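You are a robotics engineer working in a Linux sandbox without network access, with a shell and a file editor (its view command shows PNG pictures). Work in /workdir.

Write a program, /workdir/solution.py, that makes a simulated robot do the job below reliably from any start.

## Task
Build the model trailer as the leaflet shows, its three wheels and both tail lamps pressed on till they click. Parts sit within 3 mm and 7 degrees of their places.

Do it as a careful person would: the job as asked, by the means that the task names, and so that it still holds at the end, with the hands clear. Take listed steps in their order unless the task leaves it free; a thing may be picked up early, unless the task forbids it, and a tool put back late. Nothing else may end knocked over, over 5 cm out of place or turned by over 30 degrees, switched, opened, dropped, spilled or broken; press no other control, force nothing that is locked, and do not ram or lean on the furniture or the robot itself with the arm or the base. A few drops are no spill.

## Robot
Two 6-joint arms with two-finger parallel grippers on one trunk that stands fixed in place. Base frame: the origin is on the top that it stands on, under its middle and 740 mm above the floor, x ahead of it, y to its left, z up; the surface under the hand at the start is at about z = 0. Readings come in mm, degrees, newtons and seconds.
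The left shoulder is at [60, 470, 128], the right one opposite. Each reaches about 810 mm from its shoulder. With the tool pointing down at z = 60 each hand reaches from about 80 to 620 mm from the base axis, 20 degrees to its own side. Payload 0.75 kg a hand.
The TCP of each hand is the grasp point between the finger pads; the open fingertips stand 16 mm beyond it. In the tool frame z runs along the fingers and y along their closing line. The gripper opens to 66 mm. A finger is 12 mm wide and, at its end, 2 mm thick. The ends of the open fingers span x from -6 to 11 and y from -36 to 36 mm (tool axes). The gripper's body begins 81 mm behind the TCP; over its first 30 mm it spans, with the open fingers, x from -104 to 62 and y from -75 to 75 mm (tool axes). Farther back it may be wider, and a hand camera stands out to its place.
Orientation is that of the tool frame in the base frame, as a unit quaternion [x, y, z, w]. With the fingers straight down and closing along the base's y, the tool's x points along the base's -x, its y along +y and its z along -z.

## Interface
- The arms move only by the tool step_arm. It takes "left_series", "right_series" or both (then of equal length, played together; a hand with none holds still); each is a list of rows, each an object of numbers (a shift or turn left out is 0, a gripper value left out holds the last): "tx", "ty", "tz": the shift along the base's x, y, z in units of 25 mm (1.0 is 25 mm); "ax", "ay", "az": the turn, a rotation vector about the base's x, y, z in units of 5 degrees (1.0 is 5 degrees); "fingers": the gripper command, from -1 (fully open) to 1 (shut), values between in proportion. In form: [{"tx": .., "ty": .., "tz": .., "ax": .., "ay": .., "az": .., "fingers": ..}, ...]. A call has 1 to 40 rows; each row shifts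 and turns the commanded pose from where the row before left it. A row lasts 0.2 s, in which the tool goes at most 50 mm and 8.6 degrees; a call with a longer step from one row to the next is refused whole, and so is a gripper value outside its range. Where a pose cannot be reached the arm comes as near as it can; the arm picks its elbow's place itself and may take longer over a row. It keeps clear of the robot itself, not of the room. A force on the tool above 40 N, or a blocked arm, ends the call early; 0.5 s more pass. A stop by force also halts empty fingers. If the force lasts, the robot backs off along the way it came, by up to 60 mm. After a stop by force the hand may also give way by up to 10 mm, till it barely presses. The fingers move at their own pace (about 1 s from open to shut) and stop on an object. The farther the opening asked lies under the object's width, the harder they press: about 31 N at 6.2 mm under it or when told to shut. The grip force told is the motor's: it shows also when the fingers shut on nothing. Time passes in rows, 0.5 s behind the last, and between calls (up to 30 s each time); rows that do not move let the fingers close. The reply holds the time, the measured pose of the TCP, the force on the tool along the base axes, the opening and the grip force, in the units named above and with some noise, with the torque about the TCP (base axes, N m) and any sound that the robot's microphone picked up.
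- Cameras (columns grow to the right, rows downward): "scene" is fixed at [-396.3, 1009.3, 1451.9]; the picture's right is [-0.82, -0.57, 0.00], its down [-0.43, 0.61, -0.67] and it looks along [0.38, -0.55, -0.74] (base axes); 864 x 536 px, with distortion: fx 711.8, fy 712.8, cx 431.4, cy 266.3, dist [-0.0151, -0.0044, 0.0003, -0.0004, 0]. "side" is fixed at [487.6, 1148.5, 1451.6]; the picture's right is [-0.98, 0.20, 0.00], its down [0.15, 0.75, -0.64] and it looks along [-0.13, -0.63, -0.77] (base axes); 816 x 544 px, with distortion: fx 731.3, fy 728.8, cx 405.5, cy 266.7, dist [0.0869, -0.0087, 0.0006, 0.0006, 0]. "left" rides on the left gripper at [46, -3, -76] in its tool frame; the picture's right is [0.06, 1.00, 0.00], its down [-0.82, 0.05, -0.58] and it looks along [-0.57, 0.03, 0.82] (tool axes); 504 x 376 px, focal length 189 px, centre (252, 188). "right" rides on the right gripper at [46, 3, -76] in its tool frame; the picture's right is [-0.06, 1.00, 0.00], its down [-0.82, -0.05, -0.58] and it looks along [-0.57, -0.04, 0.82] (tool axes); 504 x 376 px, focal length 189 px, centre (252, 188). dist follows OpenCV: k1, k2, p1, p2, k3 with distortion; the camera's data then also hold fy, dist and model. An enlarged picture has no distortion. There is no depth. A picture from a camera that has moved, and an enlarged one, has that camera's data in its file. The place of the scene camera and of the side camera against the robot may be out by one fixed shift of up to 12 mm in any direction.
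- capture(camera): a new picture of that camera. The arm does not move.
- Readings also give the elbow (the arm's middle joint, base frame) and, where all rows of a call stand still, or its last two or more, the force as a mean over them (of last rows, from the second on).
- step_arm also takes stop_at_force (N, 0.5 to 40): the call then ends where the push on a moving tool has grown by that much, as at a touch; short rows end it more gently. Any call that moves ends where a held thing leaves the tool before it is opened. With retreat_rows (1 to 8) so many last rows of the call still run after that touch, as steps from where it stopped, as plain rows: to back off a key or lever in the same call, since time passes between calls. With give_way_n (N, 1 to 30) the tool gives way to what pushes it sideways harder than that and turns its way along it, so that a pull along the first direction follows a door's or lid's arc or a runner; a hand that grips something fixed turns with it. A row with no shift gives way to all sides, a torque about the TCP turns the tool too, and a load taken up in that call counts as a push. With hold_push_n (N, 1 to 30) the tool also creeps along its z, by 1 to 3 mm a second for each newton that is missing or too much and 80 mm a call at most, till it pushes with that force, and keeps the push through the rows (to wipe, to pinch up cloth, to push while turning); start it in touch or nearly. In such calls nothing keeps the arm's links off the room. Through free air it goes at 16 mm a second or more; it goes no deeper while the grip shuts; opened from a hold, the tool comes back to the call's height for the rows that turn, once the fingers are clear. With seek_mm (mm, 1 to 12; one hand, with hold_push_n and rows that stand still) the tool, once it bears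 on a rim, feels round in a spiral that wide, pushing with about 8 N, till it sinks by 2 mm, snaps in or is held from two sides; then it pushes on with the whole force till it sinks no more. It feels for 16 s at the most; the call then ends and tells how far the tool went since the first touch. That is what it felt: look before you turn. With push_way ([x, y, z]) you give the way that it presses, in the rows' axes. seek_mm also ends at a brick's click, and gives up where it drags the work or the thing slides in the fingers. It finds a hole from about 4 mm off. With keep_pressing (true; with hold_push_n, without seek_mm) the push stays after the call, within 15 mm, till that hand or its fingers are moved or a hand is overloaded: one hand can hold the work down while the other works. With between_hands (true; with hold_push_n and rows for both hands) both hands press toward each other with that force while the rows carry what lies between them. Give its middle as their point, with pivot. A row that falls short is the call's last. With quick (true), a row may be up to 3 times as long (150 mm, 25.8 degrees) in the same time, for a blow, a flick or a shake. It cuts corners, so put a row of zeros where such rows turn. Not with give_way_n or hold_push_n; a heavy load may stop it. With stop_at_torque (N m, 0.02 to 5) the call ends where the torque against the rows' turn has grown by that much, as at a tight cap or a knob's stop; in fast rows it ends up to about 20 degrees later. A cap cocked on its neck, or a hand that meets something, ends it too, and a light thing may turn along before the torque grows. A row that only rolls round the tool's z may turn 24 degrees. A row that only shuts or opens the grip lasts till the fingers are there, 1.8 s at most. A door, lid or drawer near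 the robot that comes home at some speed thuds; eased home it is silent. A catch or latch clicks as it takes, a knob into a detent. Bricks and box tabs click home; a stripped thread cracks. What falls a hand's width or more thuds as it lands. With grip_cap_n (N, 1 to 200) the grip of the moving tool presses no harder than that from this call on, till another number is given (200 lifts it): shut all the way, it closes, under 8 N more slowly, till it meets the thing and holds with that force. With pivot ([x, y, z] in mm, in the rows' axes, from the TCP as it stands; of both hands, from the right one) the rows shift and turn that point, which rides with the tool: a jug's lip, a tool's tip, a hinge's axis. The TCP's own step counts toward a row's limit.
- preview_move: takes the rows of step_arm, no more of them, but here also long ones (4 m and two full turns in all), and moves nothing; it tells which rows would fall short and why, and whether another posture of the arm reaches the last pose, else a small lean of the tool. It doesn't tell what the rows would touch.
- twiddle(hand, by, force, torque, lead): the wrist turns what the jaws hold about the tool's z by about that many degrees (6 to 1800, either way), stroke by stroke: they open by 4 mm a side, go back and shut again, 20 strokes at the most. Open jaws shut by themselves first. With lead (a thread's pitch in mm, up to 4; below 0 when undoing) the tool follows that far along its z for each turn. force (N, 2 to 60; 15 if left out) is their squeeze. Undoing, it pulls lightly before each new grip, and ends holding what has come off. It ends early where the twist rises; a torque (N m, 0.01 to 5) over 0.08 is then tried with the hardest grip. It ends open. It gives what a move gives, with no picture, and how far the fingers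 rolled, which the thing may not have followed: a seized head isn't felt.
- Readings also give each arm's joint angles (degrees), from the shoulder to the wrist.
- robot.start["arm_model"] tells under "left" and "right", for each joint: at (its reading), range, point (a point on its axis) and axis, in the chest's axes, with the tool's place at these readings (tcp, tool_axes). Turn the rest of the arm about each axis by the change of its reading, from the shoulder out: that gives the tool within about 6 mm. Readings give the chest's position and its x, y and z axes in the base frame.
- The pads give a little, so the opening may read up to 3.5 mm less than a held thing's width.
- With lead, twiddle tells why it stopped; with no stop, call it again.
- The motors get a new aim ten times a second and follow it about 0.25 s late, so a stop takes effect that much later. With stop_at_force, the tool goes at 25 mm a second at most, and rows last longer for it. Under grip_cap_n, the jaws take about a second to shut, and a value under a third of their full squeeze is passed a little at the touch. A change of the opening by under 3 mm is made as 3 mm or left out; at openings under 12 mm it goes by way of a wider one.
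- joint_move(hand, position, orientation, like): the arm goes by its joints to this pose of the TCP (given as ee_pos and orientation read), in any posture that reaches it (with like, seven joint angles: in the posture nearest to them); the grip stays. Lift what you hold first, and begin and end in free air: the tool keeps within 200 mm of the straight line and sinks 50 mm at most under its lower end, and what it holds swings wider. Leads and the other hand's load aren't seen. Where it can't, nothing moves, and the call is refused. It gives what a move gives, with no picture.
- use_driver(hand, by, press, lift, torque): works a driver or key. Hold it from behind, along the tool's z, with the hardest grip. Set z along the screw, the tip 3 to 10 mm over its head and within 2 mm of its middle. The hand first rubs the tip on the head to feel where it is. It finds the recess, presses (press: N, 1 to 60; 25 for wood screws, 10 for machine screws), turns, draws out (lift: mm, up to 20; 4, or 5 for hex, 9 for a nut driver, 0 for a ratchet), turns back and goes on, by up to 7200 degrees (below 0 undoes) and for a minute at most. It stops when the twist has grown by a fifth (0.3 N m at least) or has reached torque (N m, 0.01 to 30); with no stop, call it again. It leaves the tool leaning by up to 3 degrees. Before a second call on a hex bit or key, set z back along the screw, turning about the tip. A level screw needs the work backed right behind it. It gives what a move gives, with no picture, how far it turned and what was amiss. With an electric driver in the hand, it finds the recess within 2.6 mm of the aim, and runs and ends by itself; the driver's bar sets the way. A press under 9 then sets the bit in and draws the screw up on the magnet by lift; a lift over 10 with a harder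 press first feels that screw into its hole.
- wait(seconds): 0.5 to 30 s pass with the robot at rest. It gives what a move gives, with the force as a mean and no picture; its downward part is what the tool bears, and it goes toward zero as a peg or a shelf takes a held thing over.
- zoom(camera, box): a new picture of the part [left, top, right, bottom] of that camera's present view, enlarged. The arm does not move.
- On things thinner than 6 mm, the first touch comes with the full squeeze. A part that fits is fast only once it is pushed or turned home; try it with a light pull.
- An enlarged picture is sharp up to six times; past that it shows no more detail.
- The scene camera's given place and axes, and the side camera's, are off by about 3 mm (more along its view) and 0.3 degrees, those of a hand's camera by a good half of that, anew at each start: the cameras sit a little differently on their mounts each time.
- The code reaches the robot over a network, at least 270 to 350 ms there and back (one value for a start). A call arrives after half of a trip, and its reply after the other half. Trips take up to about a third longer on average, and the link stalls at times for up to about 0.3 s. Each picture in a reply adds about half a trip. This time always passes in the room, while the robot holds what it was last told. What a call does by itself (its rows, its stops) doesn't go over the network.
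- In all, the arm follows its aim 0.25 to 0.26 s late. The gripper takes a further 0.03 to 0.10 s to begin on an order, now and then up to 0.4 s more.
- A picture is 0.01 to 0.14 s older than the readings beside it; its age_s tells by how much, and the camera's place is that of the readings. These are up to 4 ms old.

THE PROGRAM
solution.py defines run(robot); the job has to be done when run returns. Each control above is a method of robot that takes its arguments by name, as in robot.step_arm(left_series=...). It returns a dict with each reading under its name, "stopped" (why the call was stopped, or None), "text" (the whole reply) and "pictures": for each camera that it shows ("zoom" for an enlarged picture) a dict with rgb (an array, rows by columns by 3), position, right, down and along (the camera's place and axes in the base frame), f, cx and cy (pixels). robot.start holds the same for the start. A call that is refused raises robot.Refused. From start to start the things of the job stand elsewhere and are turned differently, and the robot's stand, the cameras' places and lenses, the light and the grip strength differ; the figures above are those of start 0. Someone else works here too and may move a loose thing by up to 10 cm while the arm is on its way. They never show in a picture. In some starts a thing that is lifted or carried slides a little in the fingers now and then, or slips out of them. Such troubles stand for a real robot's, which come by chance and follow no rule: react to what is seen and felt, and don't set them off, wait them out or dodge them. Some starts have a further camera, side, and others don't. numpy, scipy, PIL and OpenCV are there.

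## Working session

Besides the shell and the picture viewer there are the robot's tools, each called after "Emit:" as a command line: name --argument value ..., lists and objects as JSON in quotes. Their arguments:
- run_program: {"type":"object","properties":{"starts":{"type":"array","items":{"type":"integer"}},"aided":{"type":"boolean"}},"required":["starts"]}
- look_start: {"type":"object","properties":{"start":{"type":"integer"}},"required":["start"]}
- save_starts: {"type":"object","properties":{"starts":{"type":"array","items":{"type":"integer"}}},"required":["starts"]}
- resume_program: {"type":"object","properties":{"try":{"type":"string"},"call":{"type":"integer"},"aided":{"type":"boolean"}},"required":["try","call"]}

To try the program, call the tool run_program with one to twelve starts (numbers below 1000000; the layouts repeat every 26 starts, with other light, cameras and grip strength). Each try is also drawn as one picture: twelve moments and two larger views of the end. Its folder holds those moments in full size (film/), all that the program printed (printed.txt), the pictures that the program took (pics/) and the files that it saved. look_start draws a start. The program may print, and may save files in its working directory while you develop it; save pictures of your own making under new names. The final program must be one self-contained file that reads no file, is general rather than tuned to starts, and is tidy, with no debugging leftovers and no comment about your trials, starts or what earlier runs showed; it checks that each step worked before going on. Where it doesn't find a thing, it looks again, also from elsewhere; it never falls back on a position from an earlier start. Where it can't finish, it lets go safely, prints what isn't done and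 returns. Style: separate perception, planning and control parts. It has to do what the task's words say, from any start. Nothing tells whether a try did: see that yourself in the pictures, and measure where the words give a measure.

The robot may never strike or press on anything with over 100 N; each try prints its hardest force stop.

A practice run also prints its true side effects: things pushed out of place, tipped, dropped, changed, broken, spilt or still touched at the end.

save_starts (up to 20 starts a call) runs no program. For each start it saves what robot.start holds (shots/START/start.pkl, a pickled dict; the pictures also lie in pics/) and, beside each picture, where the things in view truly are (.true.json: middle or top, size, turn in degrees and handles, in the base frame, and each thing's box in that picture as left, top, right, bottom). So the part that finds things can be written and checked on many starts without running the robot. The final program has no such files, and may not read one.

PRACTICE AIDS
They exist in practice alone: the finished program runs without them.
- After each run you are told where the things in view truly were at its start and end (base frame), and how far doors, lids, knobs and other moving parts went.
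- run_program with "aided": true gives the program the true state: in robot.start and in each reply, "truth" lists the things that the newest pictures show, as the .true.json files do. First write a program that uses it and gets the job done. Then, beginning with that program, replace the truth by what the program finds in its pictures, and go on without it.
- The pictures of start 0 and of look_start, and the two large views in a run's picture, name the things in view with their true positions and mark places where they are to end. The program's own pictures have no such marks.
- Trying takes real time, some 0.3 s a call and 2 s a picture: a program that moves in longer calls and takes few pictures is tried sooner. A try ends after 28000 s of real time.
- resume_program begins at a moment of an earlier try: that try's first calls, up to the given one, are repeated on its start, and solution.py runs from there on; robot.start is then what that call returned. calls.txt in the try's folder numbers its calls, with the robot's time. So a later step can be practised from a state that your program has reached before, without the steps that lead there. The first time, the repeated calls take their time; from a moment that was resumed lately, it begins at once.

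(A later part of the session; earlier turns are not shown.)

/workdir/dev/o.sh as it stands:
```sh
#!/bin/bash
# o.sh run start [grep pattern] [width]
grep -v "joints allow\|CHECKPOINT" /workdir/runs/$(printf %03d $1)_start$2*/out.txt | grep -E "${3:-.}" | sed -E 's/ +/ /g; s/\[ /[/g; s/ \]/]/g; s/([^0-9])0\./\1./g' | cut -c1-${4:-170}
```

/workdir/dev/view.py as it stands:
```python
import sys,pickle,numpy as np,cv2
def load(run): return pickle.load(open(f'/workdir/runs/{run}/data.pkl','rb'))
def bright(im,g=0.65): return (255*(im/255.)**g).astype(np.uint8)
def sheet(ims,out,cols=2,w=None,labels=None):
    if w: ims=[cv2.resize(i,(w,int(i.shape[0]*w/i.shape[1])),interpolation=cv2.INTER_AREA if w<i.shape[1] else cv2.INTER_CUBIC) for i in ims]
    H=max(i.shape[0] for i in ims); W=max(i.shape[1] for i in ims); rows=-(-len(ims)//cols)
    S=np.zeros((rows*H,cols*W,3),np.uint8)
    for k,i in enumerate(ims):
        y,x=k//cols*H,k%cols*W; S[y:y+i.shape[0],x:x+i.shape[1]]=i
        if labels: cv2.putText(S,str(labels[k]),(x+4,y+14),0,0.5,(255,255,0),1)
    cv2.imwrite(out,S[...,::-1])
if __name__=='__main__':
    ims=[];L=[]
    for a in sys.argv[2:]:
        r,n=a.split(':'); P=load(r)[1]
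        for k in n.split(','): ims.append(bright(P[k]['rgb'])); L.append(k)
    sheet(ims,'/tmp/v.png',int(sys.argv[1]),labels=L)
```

```bash
cd /workdir && dev/o.sh 19 14 "DONE|TROUBLE|=== plan|ENTER|TEXT|REFUSED|inspect|push|press" 150 | cut -c1-150 | head -120
```

```text
#132 279s === plan wheel left wheel left 36.15 20 [-1. . .] [-67. 17. 100. -2. 62. 114.]
#136 296s TROUBLE the wheel is not where it was seen
#145 315s === plan wheel left wheel left 35.79 20 [-1. . .] [-67. 18. 100. -2. 62. 114.]
#180 366s ENTER left wheel 0 sunk 6.36 [.04 .04 .05]
#188 377s inspect left wheel 1.01 off [-.36 -1.32 3.73 3.83 -.76 -.] [.95 .95] moved [-.07 -.11 .02] cams [-.21 .01 -.18 .03] [ov74]
#188 377s === plan wheel right wheel left 35.67 20 [-1. . .] [-72. 42. 59. -2. 79. -71.]
#228 434s ENTER right wheel 0 sunk 6.91 [.07 -.65 .25]
#236 444s inspect right wheel 1.06 off [-. .43 3.38 -.64 -.04 -.] [.85 .87] moved [-.07 .81 -.45] cams [-.55 .07 .33 .07] [ov83]
#254 475s TEXT None heard: snap
#270 492s inspect left wheel 1.10 off [-.06 .02 .34 .05 .02 .] [.94 .88] moved [-.02 -.17 .06] cams [-.89 -.18 -.09 .01] [ov93]
#274 492s inspect right wheel 1.07 off [-.04 .06 .44 -.12 . .] [.95 .87] moved [.06 -.17 -.] cams [.93 .49 .19 -.07] [ov94]
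#274 492s DONE left wheel True
#274 492s === plan mudguard left mudguard left 38.18 24 [.13 . -.99] [-63. 19. 95. -9. 69. -58.]
#309 547s ENTER left mudguard 0 sunk 6.45 [.19 -.51 -.14]
#311 552s push 2 [-2.6 4.5 2.8] 23.00
#323 561s inspect left mudguard .82 off [.47 -.09 -.13 .32 -. .01] [.89 .86] moved [.06 -.04 .01] cams [-.5 -. -.18 .03] [ov103]
#323 561s === plan mudguard right mudguard left 38.03 24 [. . -1.] [-72. 40. 59. -2. 81. -70.]
#353 608s ENTER right mudguard 0 sunk 5.75 [-.02 -.86 .22]
#355 614s push 2 [-.5 -.3 4.2] 23.00
#367 623s inspect right mudguard .81 off [.19 -.22 -.04 .42 -.07 -.07] [.86 .8] moved [.05 -. -.02] cams [-.74 .5 -.03 .04] [ov111]
#367 623s DONE left mudguard True
#367 623s === plan tail lamp left tail lamp right 31.66 18 [.26 . -.97] [76. 43. 57. 15. 83. 76.]
#407 680s ENTER left tail lamp 0 sunk .59 [.58 -.33 -.15]
#433 703s ENTER left tail lamp 1 sunk .97 [-.09 .18 .01]
#459 726s ENTER left tail lamp 2 sunk 1.22 [-.05 -.68 .29]
#485 749s ENTER left tail lamp 3 sunk 1.61 [-.09 -1.2 .58]
#511 772s ENTER left tail lamp 4 sunk 2.24 [-.15 -.79 .37]
#537 795s ENTER left tail lamp 5 sunk 2.60 [-.35 .01 -.08]
#539 800s TROUBLE the left tail lamp would not go in
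#578 849s ENTER left tail lamp 0 sunk 1.35 [.05 -1.47 .64]
#604 872s ENTER left tail lamp 1 sunk 1.30 [.32 -.95 .51]
#630 895s ENTER left tail lamp 2 sunk 1.52 [-.04 -1.88 .86]
#656 918s ENTER left tail lamp 3 sunk 1.99 [-.01 -1.07 .64]
#682 941s ENTER left tail lamp 4 sunk 2.22 [.16 -.95 .39]
#708 964s ENTER left tail lamp 5 sunk 1.99 [.02 -1.37 .6]
#710 969s TROUBLE the left tail lamp would not go in
#716 984s DONE left tail lamp False
#737 1033s === plan tool chest tool chest right 38.69 44 [. . -1.] [72. 37. 64. . 77. -17.]
#772 1082s ENTER tool chest 0 sunk 3.35 [.1 -.08 .]
#774 1087s push 2 [2.5 7.9 7.6] 43.00
#786 1096s inspect tool chest .90 off [-.28 -.22 .08 .46 .21 -.01] [.79 .68] moved [.1 -.23 .05] cams [.34 .71 .35 .07] [ov189]
#786 1096s DONE tool chest True
#786 1096s === plan jerry can left jerry can right 36.64 14 [. -.26 -.97] [61. 42. 55. 8. 69. -29.]
#826 1150s ENTER left jerry can 0 sunk 2.32 [.1 -.06 .02]
#842 1167s ENTER left jerry can 1 sunk 8.20 [-.03 -.09 .]
#844 1172s push 2 [2.4 4.1 7.1] 12.90
#856 1181s inspect left jerry can .99 off [-.21 .53 -.72 .13 .41 .15] [.82 .85] moved [.03 .03 .] cams [.2 .04 .02 .1] [ov202]
#856 1181s === plan jerry can right jerry can right 39.01 29 [. . -1.] [60. 40. 58. . 81. 62.]
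#891 1230s ENTER right jerry can 0 sunk 7.73 [.16 .29 .12]
#893 1235s push 2 [-4.3 -6.5 4.1] 27.80
#905 1244s inspect right jerry can .98 off [-.2 -.37 -.7 .12 -.11 .25] [.82 .8] moved [-.12 .14 .01] cams [.05 .19 -.55 .04] [ov211]
#905 1244s === plan gas bottle gas bottle right 36.90 20 [.13 . -.99] [62. 40. 58. 2. 73. -12.]
#940 1305s ENTER gas bottle 0 sunk 9.39 [.08 .26 .04]
#942 1310s push 2 [-5.4 -10.5 2.1] 18.20
#954 1319s inspect gas bottle 1.07 off [.03 .1 .22 .06 .15 .] [.87 .88] moved [-.09 .04 -.] cams [.12 .13 -.08 .06] [ov220]
#954 1319s DONE left jerry can True
#958 1329s === plan wheel None right 32.50 52.40 [.71 . .71] [52. 29. 100. 34. 83. 40.]
#971 1396s === plan wheel None right 35.81 52.40 [.79 . -.61] [83. 4. 133. -46. 29. 74.]
#984 1462s === plan wheel spare wheel right 38.66 52.40 [-.26 . -.97] [62. 44. 55. -11. 70. 51.]
#1014 1516s ENTER spare wheel 0 sunk 3.12 [.28 .08 .43]
#1016 1522s push 10 [-2.1 -3. 10.5] 50.40
#1021 1526s push 18 [-3.5 -6.7 14.9] 50.40
#1026 1530s TEXT None heard: snap
#1026 1530s push 26 [2.6 2.7 21.2] 50.40
#1038 1540s TROUBLE the chassis was not seen
#1055 1579s press 12 [-6.7 8.2 6.8] [-.31 .88 -6.27 .2 .07 -.13] [ov237]
#1057 1581s press 20 [3.5 -5.7 19.5] [-.31 .88 -6.37 .2 .07 -.13] [ov238]
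#1059 1584s press 28 [-3.1 3.1 22.] [-.31 .88 -6.47 .12 -.01 -.14] [ov239]
#1066 1590s inspect spare wheel 1.09 off [-.08 -.01 .44 -.02 -.03 -.] [.71 .75] moved [.31 -.53 -.01] cams [-.12 .55 -.12 .02] [ov240]
#1066 1590s TROUBLE the spare wheel did not click
#1072 1607s DONE spare wheel False
#1072 1607s === plan long board left side board left 38.16 4 [. . -1.] [-67. 19. 93. -2. 68. -66.]
#1112 1658s ENTER left side board 0 sunk 6.16 [-.11 -.37 .17]
#1114 1665s push 2 [2.1 -4.3 9.3] 3.00
#1126 1675s inspect left side board .78 off [.34 -2.57 .28 -4.44 .03 -.03] [.82 .87] moved [-.17 -.16 -.01] cams [.12 -.63 -.35 -.01] [ov251]
#1126 1675s === plan long board left side board left 38.15 4 [. . -1.] [-66. 19. 93. -2. 68. -66.]
#1165 1725s ENTER left side board 0 sunk .07 [-.02 -.06 .]
#1186 1746s ENTER left side board 1 sunk .17 [. -.07 -.02]
#1212 1768s ENTER left side board 2 sunk .08 [.02 -.03 .01]
#1233 1789s ENTER left side board 3 sunk .26 [. .04 .01]
#1259 1814s ENTER left side board 4 sunk .24 [.01 .07 -.02]
#1285 1838s ENTER left side board 5 sunk .27 [-.01 .02 .01]
#1287 1843s TROUBLE the left side board would not go in
#1321 1887s ENTER left side board 0 sunk .09 [-.04 .01 .05]
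#1347 1912s ENTER left side board 1 sunk .24 [.05 . -.03]
#1358 1928s ENTER left side board 2 sunk .29 [-. . -.]
#1374 1947s ENTER left side board 3 sunk .20 [.03 .05 .01]
#1390 1966s ENTER left side board 4 sunk .24 [-.16 -.11 .01]
#1406 1988s ENTER left side board 5 sunk .19 [.02 .13 -.01]
#1408 1994s TROUBLE the left side board would not go in
#1414 2008s DONE left side board False
#1420 2027s === plan short board front end board left 38.62 4 [. . -1.] [-61. 33. 70. -2. 77. 30.]
#1455 2072s ENTER front end board 0 sunk 5.32 [.1 -.2 .01]
#1457 2079s push 2 [4.1 -7.4 9.7] 3.00
#1462 2083s push 5 [-1.3 .7 9.1] 3.00
#1474 2092s inspect front end board .91 off [-.3 -.44 .04 -.22 -.09 -.02] [.81 .88] moved [.09 .16 -.07] cams [-.41 -.44 .13 .04] [ov316]
#1474 2092s === plan short board rear end board left 39.12 4 [. . -1.] [-78. 23. 86. -2. 70. 13.]
#1509 2139s ENTER rear end board 0 sunk 6.66 [-.19 -1.03 .54]
#1511 2146s push 2 [1.4 -6.8 8.3] 3.00
#1516 2151s push 5 [.6 -11.4 9.5] 3.00
#1528 2162s inspect rear end board .83 off [.35 -.32 -.1 .09 .09 -.08] [.85 .91] moved [-.17 .04 -.12] cams [-.54 -.06 -.39 .09] [ov326]
#1528 2162s DONE front end board True
#1528 2162s === plan roof rack roof rack right 39.15 10 [. -.13 -.99] [71. 30. 72. 3. 69. -19.]
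#1563 2214s ENTER roof rack 0 sunk 5.42 [-.06 -.01 -.1]
#1565 2221s push 2 [-2. -3.4 2.4] 9.00
#1577 2231s TROUBLE the chassis was not seen
#1583 2248s DONE roof rack True
#1583 2248s === plan tent case tent case right 38.26 50 [. . -1.] [71. 35. 60. . 83. 72.]
#1613 2292s ENTER tent case 0 sunk 4.28 [.12 .02 -.12]
#1615 2297s push 2 [2.7 7.7 10.2] 49.00
#1620 2301s push 5 [-1.4 -6.4 5.6] 49.00
#1632 2310s TROUBLE the chassis was not seen
#1638 2328s DONE tent case True
```

```bash
cd /workdir && cat dev/show.py dev/dv.py && dev/o.sh 19 14 "" 200 | awk -F'[# ]' '$2>=367 && $2<=440' | cut -c1-200
```

```text
import sys,os,glob,cv2,numpy as np
sys.path.insert(0,'/workdir/dev'); from view import sheet
if os.path.exists('/tmp/v.png'): os.remove('/tmp/v.png')
ims=[];L=[]
for a in sys.argv[1:]:
    r,n=a.split(':'); a,b=r.split('_'); d=f'/workdir/runs/{int(a):03d}_start{b}'
    d=glob.glob(d)[0] if glob.glob(d) else glob.glob(f'/workdir/runs/{int(a):03d}_*')[0]
    for k in n.split(','):
        ks=range(int(k.split('-')[0]),int(k.split('-')[-1])+1)
        for k in ks:
            im=cv2.imread(f'{d}/ov/{k}.jpg')
            if im is None: continue
            for x in range(0,im.shape[1],504): ims.append(im[:,x:x+504,::-1]); L.append(f'{r}:{k}')
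n=len(ims); cols=n if n<=3 else 2 if n==4 else 3 if n<=9 else 4
sheet(ims,'/tmp/v.png',cols,w=None if cols<4 else 420,labels=L)
import os
os.environ['OMP_NUM_THREADS']=os.environ['OPENBLAS_NUM_THREADS']='1'
import sys,glob,pickle,time,pickle as _pickle; sys.path.insert(0,'/workdir/dev')
for _f in sorted(glob.glob('/workdir/src/*.py')): exec(compile(open(_f).read(),_f,'exec'))
from view import load,bright,sheet
np.set_printoptions(precision=2,suppress=True,linewidth=200)
def draw(view,items,scale=1,screens=(),im=None):
    if im is None:
        im=bright(view.rgb).copy()
        if scale!=1: im=cv2.resize(im,None,fx=scale,fy=scale,interpolation=cv2.INTER_CUBIC)
    for shape,T in items:
        o=Outline(shape,T,view,[s for s in screens if s[0] is not shape])
        if len(o.places)==0: continue
        o.measure(T,4); e,t=o.match(T,1.0)
        for p,w in zip((o.origin+0.5)*scale-0.5,t):
            cv2.circle(im,(int(p[0]*16),int(p[1]*16)),16,(0,255,0) if w>0.5 else (255,0,0),-1,cv2.LINE_AA,4)
    return im
def readpose(r,h): return pose(Rotation.from_quat(r[h+'_orientation']).as_matrix(),r[h+'_ee_pos'])
def truth_chassis(truth):
    t=[t for t in truth if 'chassis' in t['name']][0]
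    return shift(*t['centre'][:2])@rot_z(t['yaw'])@shift(57)
def bundle(build,g,free,obs,rounds=(2.,1.2,0.8,0.5,0.35,0.3,0.3),prior=certainty(20,5),psig=1.):
    """obs: list of [T,views,screens]; refines parameters g[free] and the poses"""
    g=dict(g)
    for mm in rounds:
        S=build(g); D=[]
        for k in free:
            for e in(1e-3,-1e-3):
                S2=build({**g,k:g[k]+e})
                if S2.edges.shape==S.edges.shape: break
            D.append(((S2.edges[:,:3]-S.edges[:,:3])/e,(S2.edges[:,12]-S.edges[:,12])/e))
        DP=np.array([d[0] for d in D]); DR=np.array([d[1] for d in D])
        H=np.eye(len(free))/psig**2; b=np.zeros(len(free))
        for ob in obs:
            pr=ob[3] if len(ob)>3 else prior
            f=fit_shape(S,ob[0],ob[1],pr,0.6,ob[2],anchor=ob[4] if len(ob)>4 else None); T=ob[0]=f.T
            A=np.zeros((6+len(free),)*2); a=np.zeros(6+len(free)); A[:6,:6]=pr
            if len(ob)>4: a[:6]=pr@difference(T,ob[4])
            for o in f.outlines:
                sc=o.view.f/np.median((apply(T,o.places)-o.view.T[:3,3])@o.view.T[:3,2]); sp=max(0.7,mm*0.6*sc)
                o.measure(T,2.2*sp+1); e,t=o.match(T,sp); J=o.slopes(T); pl=J[:,:3]@T[:3,:3]
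                Jp=((DP[:,o.rows]+DR[:,o.rows,None]*o.out)*pl).sum(2).T
                J=np.hstack([J,Jp]); W=J.T*(t*o.weights/(2*sp)**2); A+=W@J; a+=W@e
            K=np.linalg.solve(A[:6,:6],np.c_[A[:6,6:],a[:6]])
            H+=A[6:,6:]-A[6:,:6]@K[:,:-1]; b+=a[6:]-A[6:,:6]@K[:,-1]
        d=np.linalg.solve(H,b)
        for k,x in zip(free,d): g[k]+=x
    sd=np.sqrt(np.diag(np.linalg.inv(H)))
    print(', '.join(f'{k}={g[k]:.2f}'+('?' if s>0.15 else '') for k,s in zip(free,sd)))
    return g
def log(run):
    L=[]
    with open(f'/workdir/runs/{run}/log.pkl','rb') as f:
        while True:
            try: L.append(pickle.load(f))
            except EOFError: return L
def raw(run,n):
    p=pickle.load(open(f'/workdir/runs/{run}/raw/{n}.pkl','rb')); p['rgb']=cv2.imdecode(p['rgb'],1); return p
def ov(run,k):
    d=pickle.load(open(f'/workdir/runs/{run}/ov/{k}.pkl','rb')); V=[]
    for n,T,scr in d['views']:
        p=raw(run,n); v=View(p).moved(T,[(s,U,g) for s,(U,g) in zip([FINGERS[1],FINGERS[-1],HAND]*2,scr)]); v.truth=p['truth']; V.append(v)
    return V,d['poses'],d
exec(open("/workdir/dev/hooks.py").read().split("def record")[1].split("\n",2)[2]); _S={}
def trace(*a,**k): pass
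def record(*a): pass
SH={'left':np.array([60,470,128.]),'right':np.array([60,-470,128.])}
def moves(run):
    L=[]
    with open(f'/workdir/runs/{run}/moves.pkl','rb') as f:
        while True:
            try: L.append(pickle.load(f))
            except EOFError: return L
import re
def lines(run,pat):
    L=open(f'/workdir/runs/{run}/out.txt').read().replace('\n     ',' ')
    return [(int(m.group(1)),l) for l in L.split('\n') if re.search(pat,l) for m in [re.search(r'\[ov(\d+)\]',l)] if m]
_ov=ov; _C={}
def ov(run,k):
    V,P,d=_ov(run,k)
    for i,v in enumerate(V):
        for n,b,U,g in d.get('more',[[]]*9)[i]: s=Shape(); s.normals,s.bounds=n,b; v.screens.append((s,U,g))
        if 'casts' in d: v.cast=d['casts'][i]
        else: v.cast={'010_start6':-.01+0.02j,'010_start7':.05+.045j,'010_start16':.02+.04j}.get(run,.05+.05j)
    return V,P,d
#367 623s inspect right mudguard .81 off [.19 -.22 -.04 .42 -.07 -.07] [.86 .8] moved [.05 -. -.02] cams [-.74 .5 -.03 .04] [ov111]
#367 623s DONE left mudguard True
#367 623s === plan tail lamp left tail lamp right 31.66 18 [.26 . -.97] [76. 43. 57. 15. 83. 76.]
#371 637s refit tail lamp 1.00 [.25 .04 .01 . -. .4] [ov112]
#374 643s gripped 17.20 18 miss [-.87 .59 -1.88 .38 -.31 .15] moved [-.61 -.4 -.4 .08 .08 -.01]
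#378 653s track left .91 592 [-.67 -.25 -.36 .04 .05 .] [ov113]
#382 653s gauge .69 off [-3.71 .97 49.62 -.09 5.14 -.06] inhand [-1.36 -.44 -.04 -. -5.13 -.1] [.93 .9] moved [.06 -.25 .02] cams [.18 .57 .47 -.01] [ov114]
#387 661s gauge .81 off [4.2 -.64 14.28 -.32 -3.48 .27] inhand [.53 .17 .4 .03 3. -.04] [.91 .91] moved [-.03 .15 .02] cams [.31 .26 .45 -.03] [ov115]
#387 661s align [4.19 -.69 -6.28 -.36 -3.48 -.27] gap 6.28 error 4.30
#392 664s gauge .84 off [3.95 -1.21 14.11 -.86 -2.12 .59] inhand [-.15 .37 -.1 .09 -.82 .09] [.93 .89] moved [.01 .19 .01] cams [.34 .09 .18 -.12] [ov116]
#392 664s align [3.95 -1.31 -6.09 -.88 -2.12 -.58] gap 6.11 error 4.26
#397 667s gauge .83 off [3.64 -1.29 14.08 -.58 -1.05 .33] inhand [.03 .15 -.14 .03 -.16 .11] [.93 .9] moved [.14 -.13 -.02] cams [.38 .11 .51 -.07] [ov117]
#397 667s align [3.63 -1.4 -6.06 -.59 -1.04 -.32] gap 6.08 error 3.93
#402 671s gauge .77 off [2.96 -1.32 13.83 -.68 1.82 .23] inhand [-.6 -.09 .06 -.01 -2.18 -.04] [.92 .89] moved [.03 -.03 -.01] cams [.61 .08 .27 -.11] [ov118]
#402 671s align [2.96 -1.45 -5.81 -.66 1.83 -.26] gap 5.83 error 3.29
#407 680s gauge .74 off [-1.18 -3.7 7.41 .73 2.83 -.02] inhand [.09 -. -.71 .13 -.05 -.12] [.9 .9] moved [.58 -.33 -.15] cams [.4 .1 .34 .03] [ov119]
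#407 680s ENTER left tail lamp 0 sunk .59 [.58 -.33 -.15]
#413 684s gauge .75 off [-2.76 -2.24 6.73 1. -5.44 -.2] inhand [.51 -.4 .54 -.07 8.67 -.] [.89 .89] moved [.05 .15 -.01] cams [.28 .06 .21 -.01] [ov120]
#413 684s align [-2.8 -2.2 1.26 .92 -5.46 .19] gap -1.27 error 3.60
#418 688s gauge .76 off [-2.86 -1.58 6.5 1.51 .53 -.65] inhand [-.23 -.58 .1 .01 -6.14 .] [.9 .9] moved [.52 -1.46 .69] cams [-.11 -.08 .43 -.02] [ov121]
#418 688s align [-2.87 -1.58 1.5 1.51 .53 .65] gap -1.50 error 3.41
#423 692s gauge .74 off [-4. -1.13 6.15 1.79 3.65 -.47] inhand [-1.38 -.21 -.06 .07 -3.72 -.22] [.91 .87] moved [-.11 -2.11 .93] cams [-.25 .05 .42 -.04] [ov122]
#423 692s align [-3.98 -1.18 1.86 1.75 3.67 .48] gap -1.85 error 4.26
#428 695s gauge .76 off [-2.59 -1.91 11.75 2.27 .69 -.36] inhand [2.17 .74 -2.78 .23 1.86 -.19] [.91 .81] moved [-.41 -2.44 1.16] cams [-.12 .16 .55 -.16] [ov123]
#428 695s align [-2.53 -1.99 -3.75 2.24 .76 .36] gap 3.75 error 3.30
#433 703s gauge .75 off [-1.63 -2.5 7.03 1.91 .04 .45] inhand [-1. .13 2.07 -.06 -.81 .15] [.9 .95] moved [-.09 .18 .01] cams [-.29 .16 .16 .01] [ov124]
#433 703s ENTER left tail lamp 1 sunk .97 [-.09 .18 .01]
#439 708s gauge .76 off [-2.8 -2.68 7.38 2.53 -.69 .28] inhand [-. .2 .36 .07 1.11 -.13] [.9 .94] moved [-.09 -.33 .07] cams [-.13 .31 .55 .04] [ov125]
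#439 708s align [-2.7 -2.78 .62 2.55 -.59 -.27] gap -.62 error 3.93
```

```bash
cd /workdir && python dev/show.py 19_14:116,118,119
```

```text
(no output)
```

View /tmp/v.png

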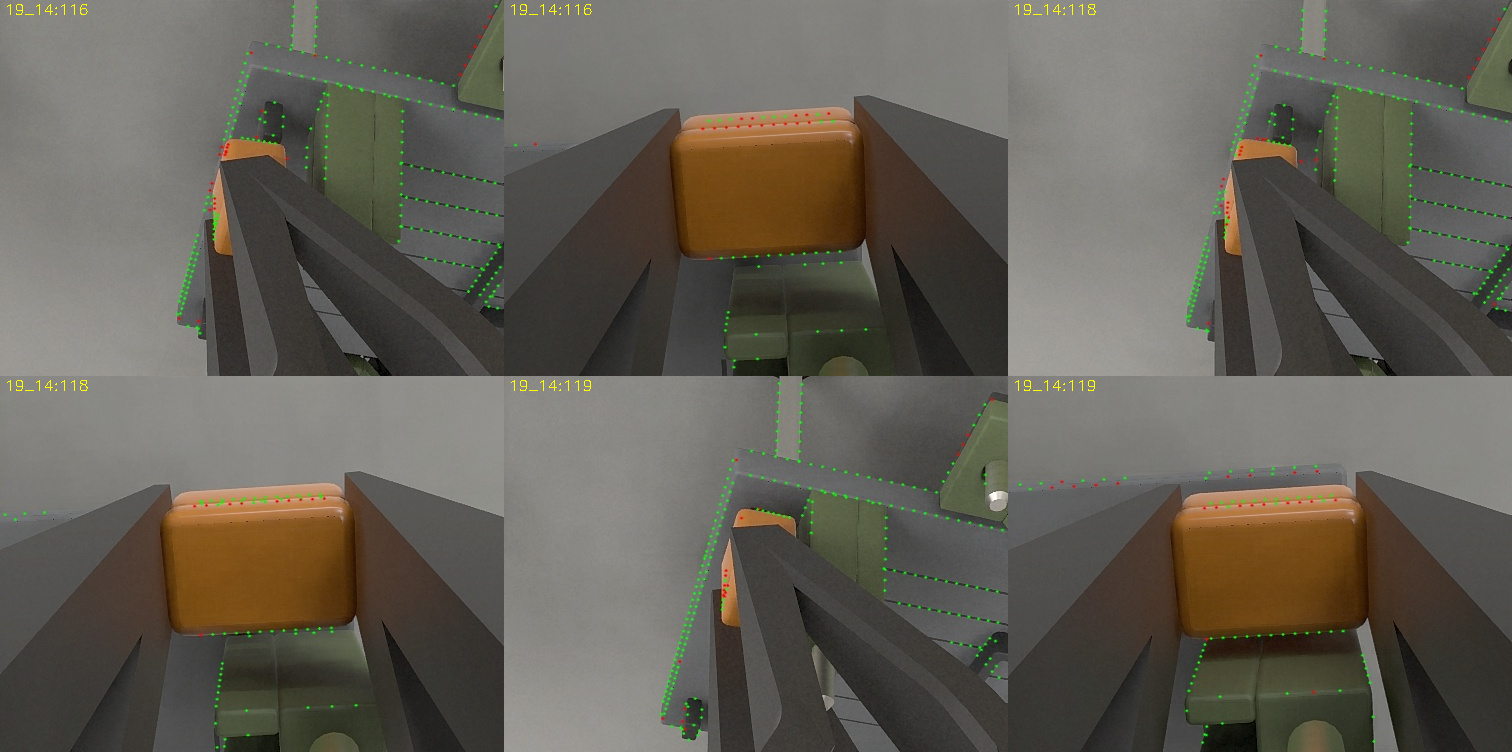

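```bash
cd /workdir && for s in 3 8 11 14; do echo == $s; dev/o.sh 19 $s "register failed|refit [a-z ]* \.[0-5]|refit [a-z ]* \. " 150 | head -14; done
```

```text
== 3
#1211 2165s register failed right .46 1031 [ov377]
== 8
#1085 1684s register failed right .52 1000 [ov230]
== 11
#383 638s register failed left .53 840 [ov111]
#1072 1652s register failed right .52 982 [ov232]
#1357 2104s register failed left .53 971 [ov286]
== 14
#1038 1540s register failed right .50 424 [ov234]
#1577 2231s register failed right .53 916 [ov335]
#1632 2310s register failed right .53 911 [ov345]
```

```bash
cd /workdir && cat src/20_vision.py
```

```text
# =============================================================================
# Perception: fitting shapes to the edges in pictures
# =============================================================================

# Brightness and two colour differences, which count more because they hold less grain.
TONES = np.array([[1 / 3, 1 / 3, 1 / 3], [1, 0, -1], [0.6, -1.2, 0.6]], np.float32)
STEEL_GREY = (-180, 180), (0, 0.25), (40, 300)


class View:
    """A picture with its camera; T is the camera's pose in the frame that poses are fitted in."""

    def __init__(self, picture, cast=0j):
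        self.rgb = np.asarray(picture["rgb"])
        self.height, self.width = self.rgb.shape[:2]
        self.f = float(picture["f"])
        self.focal = np.array([self.f, picture.get("fy", self.f)])
        self.centre = np.array([picture["cx"], picture["cy"]]) - 0.5
        self.dist = list(picture.get("dist", (0, 0)))[:2]
        axes = np.array([picture[k] for k in ("right", "down", "along")]).T
        self.given = pose(Rotation.from_matrix(axes).as_matrix(), picture["position"])
        self.T = self.given
        self.screens = []
        self.cast, self.masks = cast, {}
        self.smooth = cv2.GaussianBlur(self.rgb.astype(np.float32), (0, 0), 0.7)
        self.tones = cv2.transform(self.smooth, TONES)

    def moved(self, T, screens=None):
        """The same picture with its camera at another pose. Screens are the (shape, pose, margin)
        of things that block the view."""
        view = copy.copy(self)
        view.T = T
        view.screens = self.screens if screens is None else list(screens)
        return view

    def chroma(self):
        """Each pixel's hue and saturation as one complex number, and its brightness."""
        red, green, blue = cv2.split(np.log(self.smooth + 8))
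        return red - (green + blue) / 2 + np.complex64(0.866j) * (green - blue), np.exp((red + green + blue) / 3)

    def grey(self):
        """The colour cast that the camera gives to the grey table."""
        chroma, light = self.chroma()
        grey = chroma[(np.abs(chroma - 0.1) < 0.2) & (light > 80)]
        return complex(np.median(grey.real), np.median(grey.imag)) if len(grey) > 1000 else self.cast

    def mask(self, colour):
        """1 for the pixels within these ranges of hue, saturation and brightness."""
        if colour not in self.masks:
            chroma, light = self.chroma()
            values = np.angle(chroma - self.cast, deg=True), np.abs(chroma - self.cast), light
            self.masks[colour] = np.all([(lo <= v) & (v <= hi) for v, (lo, hi) in zip(values, colour)], 0).astype(np.float32)
        return self.masks[colour]

    def project(self, points):
        local = (np.asarray(points, float) - self.T[:3, 3]) @ self.T[:3, :3]
        plane = local[..., :2] / np.maximum(local[..., 2:], 1e-3)
        if self.dist[0]:
            r2 = np.minimum((plane ** 2).sum(-1, keepdims=True), 1)
            plane = plane * (1 + self.dist[0] * r2 + self.dist[1] * r2 ** 2)
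        return self.centre + self.focal * plane

    def ray(self, pixels):
        plane = (np.asarray(pixels, float) - self.centre) / self.focal
        plane = plane / (1 + self.dist[0] * (plane ** 2).sum(-1, keepdims=True))
        return np.concatenate([plane, np.ones_like(plane[..., :1])], -1) @ self.T[:3, :3].T

    def on_level(self, pixels, z):
        rays = self.ray(pixels)
        return self.T[:3, 3] + rays * (z - self.T[2, 3]) / np.minimum(rays[..., 2:], -1e-3)

    def scale(self, point):
        """Pixels per mm at this point."""
        return self.f / max((point - self.T[:3, 3]) @ self.T[:3, 2], 1.)

    def shows(self, pixels, margin=3):
        return ((pixels > margin) & (pixels < np.array([self.width, self.height]) - 1 - margin)).all(-1)


def sample(image, pixels):
    """The image at an array (n, m, 2) of pixel places."""
    return cv2.remap(image, pixels.astype(np.float32), None, cv2.INTER_LINEAR, borderMode=cv2.BORDER_REPLICATE)


class Outline:
    """The edge points of a shape that one view should show, in the shape's own frame."""

    def __init__(self, shape, T, view, screens=(), most=900):
        eye = apply(inv(T), view.T[:3, 3])
        rows, places, out, crease = shape.outline(eye)
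        keep = np.flatnonzero(view.shows(view.project(apply(T, places))))
        for other, U, grow in view.screens + list(screens):
            to_other = inv(U) @ T
            keep = keep[~other.hides(apply(to_other, eye), apply(to_other, places[keep]), grow)]
        keep = keep[np.linspace(0, len(keep) - 1, min(len(keep), most)).astype(int)]
        keep = keep[~shape.hides(eye, places[keep] + 0.6 * unit(eye - places[keep]), -0.35)]
        rim = np.zeros(len(places), bool)
        if shape.telltale:
            rim[keep] = ~shape.hides(eye, places[keep] + 0.6 * out[keep], slack=-200)
            keep = keep[rim[keep] | (shape.edges[rows[keep], 15] != DARKER)]
        self.shape, self.view, self.rows = shape, view, rows[keep]
        self.places, self.out, self.crease, self.rim = places[keep], out[keep], crease[keep], rim[keep]
        edges = shape.edges[self.rows]
        self.tangents, self.kinds, self.weights, self.tints = edges[:, 3:6], *edges[:, 13:].T

    def pixels(self, T):
        """Where the points lie in the picture, and the outward normals there."""
        project = self.view.project
        pixels = project(apply(T, self.places))
        along = unit(project(apply(T, self.places + 0.1 * self.tangents)) - pixels)
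        normals = along[:, ::-1] * (1, -1)
        outward = project(apply(T, self.places + 0.1 * self.out)) - pixels
        normals[(normals * outward).sum(1) < 0] *= -1
        return pixels, normals

    def measure(self, T, reach):
        """Finds the few best edges within reach (pixels) across each point."""
        self.origin, self.normals = pixels, normals = self.pixels(T)
        stride = max(1., reach / 25)
        steps = stride * np.arange(-int(reach / stride) - 3, int(reach / stride) + 4)
        line = pixels[:, None] + steps[:, None] * normals[:, None]
        side = 1.5 * normals[:, None, ::-1] * (1, -1)
        before, middle, after = (sample(self.view.tones, line + k * side) for k in (-1, 0, 1))
        profile = (before + middle + after) / 3
        across = np.sqrt(((profile[:, 3:-1] - profile[:, 1:-3]) ** 2).sum(2)) / 2
        lengthwise = np.sqrt(((after - before)[:, 2:-2] ** 2).sum(2)) / 3
        response = across - 0.7 * lengthwise
        grey = profile[..., 0]
        valley = np.abs((grey[:, 4:] + grey[:, :-4]) / 2 - grey[:, 2:-2]) - np.abs(grey[:, 4:] - grey[:, :-4]) / 4
        grooves = self.kinds == GROOVE
        response[grooves] = 0.6 * valley[grooves]
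        left, mid, right = response[:, :-2], response[:, 1:-1], response[:, 2:]
        peaks = np.where((mid >= left) & (mid > right), np.maximum(100 * mid / (grey[:, 3:-3] + 25), 0), 0)
        fitting = self.colouring(line, grey) if self.shape.colour else 1
        merits = fitting * peaks ** 2 / (peaks ** 2 + 1.5 ** 2) * np.sqrt(
            np.minimum(1, peaks / ((fitting * peaks).max(1, keepdims=True) + 1e-6)))
        best = np.argsort(-merits, axis=1)[:, :4]
        fine = np.clip((left - right) / (2 * np.minimum(left + right - 2 * mid, -1e-6)), -0.5, 0.5)
        self.offsets = steps[3:-3][best] + stride * np.take_along_axis(fine, best, 1)
        self.merits = np.take_along_axis(merits, best, 1)

    def colouring(self, line, grey):
        """How well the colours on both sides of each place on the lines suit the shape's edge."""
        def sides(values):
            return (values[:, :-6] + values[:, 1:-5]) / 2, (values[:, 5:-1] + values[:, 6:]) / 2

        def shares(colour):
            return sides(sample(self.view.mask(colour), line))

        own = np.minimum(1, 1.6 * shares(self.shape.colour)[0])
        beyond = shares(self.shape.telltale or self.shape.colour)[1]
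        steel = np.minimum(1, 1.6 * shares(STEEL_GREY)[0]) if (self.tints == STEEL).any() else 0
        darkening = np.subtract(*sides(np.log(grey + 8))[::-1]) / 0.2
        suits = own * (1 - 0.9 * self.rim[:, None] * beyond ** 2), 1, own * darkening, -darkening, steel
        return np.clip(np.choose(self.tints.astype(int)[:, None], suits), 0.02, 1)

    def match(self, T, spread):
        """For each point: how far off its likeliest edge lies, and how much that counts."""
        moved = ((self.view.project(apply(T, self.places)) - self.origin) * self.normals).sum(1)
        errors = self.offsets - moved[:, None]
        odds = self.merits * np.exp(-0.5 * (errors / spread) ** 2)
        total = odds.sum(1)
        return (odds * errors).sum(1) / (total + 1e-9), total / (total + 0.25) * 1.25

    def slopes(self, T):
        """Pixels across each point per mm of shift and per degree of turn of the shape."""
        camera = self.view.T
        world = apply(T, self.places)
        local = (world - camera[:3, 3]) @ camera[:3, :3]
        depth = local[:, 2:]
        pull = np.hstack([self.normals, -(self.normals * local[:, :2]).sum(1, keepdims=True) / depth])
        pull = (pull * self.view.f / depth) @ camera[:3, :3].T
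        return np.hstack([pull, np.cross(world - T[:3, 3], pull) * RAD])


class Fit:
    """A fitted pose, the share of its visible edges that were found, and its certainty."""

    def __init__(self, T, support=0., count=0, information=np.zeros((6, 6)), outlines=()):
        self.T, self.support, self.count = T, support, count
        self.information, self.outlines = information, outlines
        self.score = support * count / (count + 10)


def certainty(mm, degrees, axes=np.eye(4)):
    """The information matrix of a pose that may be off by so much along and about these axes."""
    sigma = np.concatenate([np.broadcast_to(mm, 3), np.broadcast_to(degrees, 3)]).astype(float)
    R = np.kron(np.eye(2), axes[:3, :3])
    return R @ np.diag(sigma ** -2) @ R.T


def fit_shape(shape, start, views, prior, reach=2., screens=(), anchor=None):
    """Moves a shape from start onto the edges that lie within reach (mm) in the views.
    prior is the certainty that holds it to the anchor pose (by default to start)."""
    T = start
    anchor = start if anchor is None else anchor
    result = Fit(start)
    for mm in np.geomspace(reach, 0.4, 2 + (reach > 2.2) + (reach > 6.5)):
        outlines = [o for o in (Outline(shape, T, view, screens) for view in views) if len(o.places) > 3]
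        if not outlines:
            return Fit(start)
        spans = []
        for o in outlines:
            distance = np.median((apply(T, o.places) - o.view.T[:3, 3]) @ o.view.T[:3, 2])
            scale = o.view.f / distance
            spans.append((max(1.2, 0.6 * mm * scale), max(0.7, 0.15 * scale)))
            o.measure(T, 2.2 * spans[-1][0] + 1)
        for stage in np.linspace(0, 1, 6):
            information, pull, found, weight = np.zeros((6, 6)), np.zeros(6), 0., 0.
            for o, (wide, narrow) in zip(outlines, spans):
                spread = max(narrow, wide * 0.4 ** stage)
                errors, trust = o.match(T, spread)
                slopes = o.slopes(T)
                weighted = slopes.T * (trust * o.weights / (2 * spread) ** 2)
                information += weighted @ slopes
                pull += weighted @ errors
                counts = o.weights * np.where(o.crease & (o.kinds == CORNER), 0.3, 1)
                found += trust @ counts
                weight += counts.sum()
            T = nudged(T, np.linalg.solve(information + prior, pull + prior @ difference(T, anchor)))
        result = Fit(T, found / weight / shape.clarity, sum(len(o.places) for o in outlines), information, outlines)
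    return result


def seek_shape(shape, start, views, prior, steps, good=0.8, screens=()):
    """The best fit from start or, failing a good one, from start nudged by each of these steps."""
    best = fit_shape(shape, start, views, prior, 2.5, screens)
    for step in [np.zeros(6), *steps]:
        if best.support > good:
            break
        best = max(best, fit_shape(shape, nudged(start, step), views, prior, 6, screens), key=lambda f: f.score)
    return best


def direction_bins(normals):
    return np.round(np.arctan2(normals[:, 1], normals[:, 0]) * 8 / np.pi).astype(int) % 8


def edge_maps(rgb, blur):
    """For eight directions, how near (within blur pixels) each pixel is to an edge across it."""
    shrink = min(1., 1.5 / blur)
    tones = cv2.transform(100 * np.log(rgb + 25), TONES)
    if shrink < 1:
        tones = cv2.resize(tones, None, fx=shrink, fy=shrink, interpolation=cv2.INTER_AREA)
    gx, gy = (cv2.Sobel(tones, cv2.CV_32F, *order, scale=1 / 8) for order in ((1, 0), (0, 1)))
    xx, xy, yy = (cv2.transform(m, np.ones((1, 3), np.float32)) for m in (gx * gx, gx * gy, gy * gy))
    maps = []
    for angle in np.arange(8) * np.pi / 8:
        c, s = float(np.cos(angle)), float(np.sin(angle))
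        power = np.maximum(c * c * xx + 2 * c * s * xy + s * s * yy, 0)
        clean = power / (power + 12 * np.maximum(xx + yy - power, 0) + 6)
        near = cv2.GaussianBlur(clean, (0, 0), 0.8)
        maps.append(near - 0.5 * cv2.blur(clean, (13, 13)))
    return np.stack(maps), shrink


def search_shape(shape, poses, view, shifts, blur, screens=(), best=3, most=250):
    """Tries each pose at each shift (mm) against the view; gives the best few with their scores."""
    maps, shrink = edge_maps(view.smooth, blur)
    found = []
    for T in poses:
        outline = Outline(shape, T, view, screens, most)
        if len(outline.places) < 8:
            continue
        bins = direction_bins(outline.pixels(T)[1])
        pixels = view.project(apply(T, outline.places) + shifts[:, None])
        inside = view.shows(pixels, 1 / shrink)
        cells = np.where(inside[..., None], (pixels + 0.5) * shrink, 0).astype(int)
        weights = outline.weights * np.where(outline.crease, 0.3, 1)
        scores = (maps[bins, cells[..., 1], cells[..., 0]] * inside) @ weights / weights.sum()
        found.append((scores.max(), shift(*shifts[scores.argmax()]) @ T))
    return sorted(found, key=lambda f: -f[0])[:best]


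def grid(reach, step, axes=(X, Y)):
    """Shifts on a square grid, within reach of no shift."""
    ticks = np.arange(-int(reach / step), int(reach / step) + 1) * step
    cells = np.array(list(itertools.product(ticks, repeat=len(axes)))) @ np.array(axes)
    return cells[np.linalg.norm(cells, axis=1) <= reach + 1e-6]
```

```bash
cd /workdir && python dev/show.py 19_14:234,335 19_11:111
```

```text
(no output)
```

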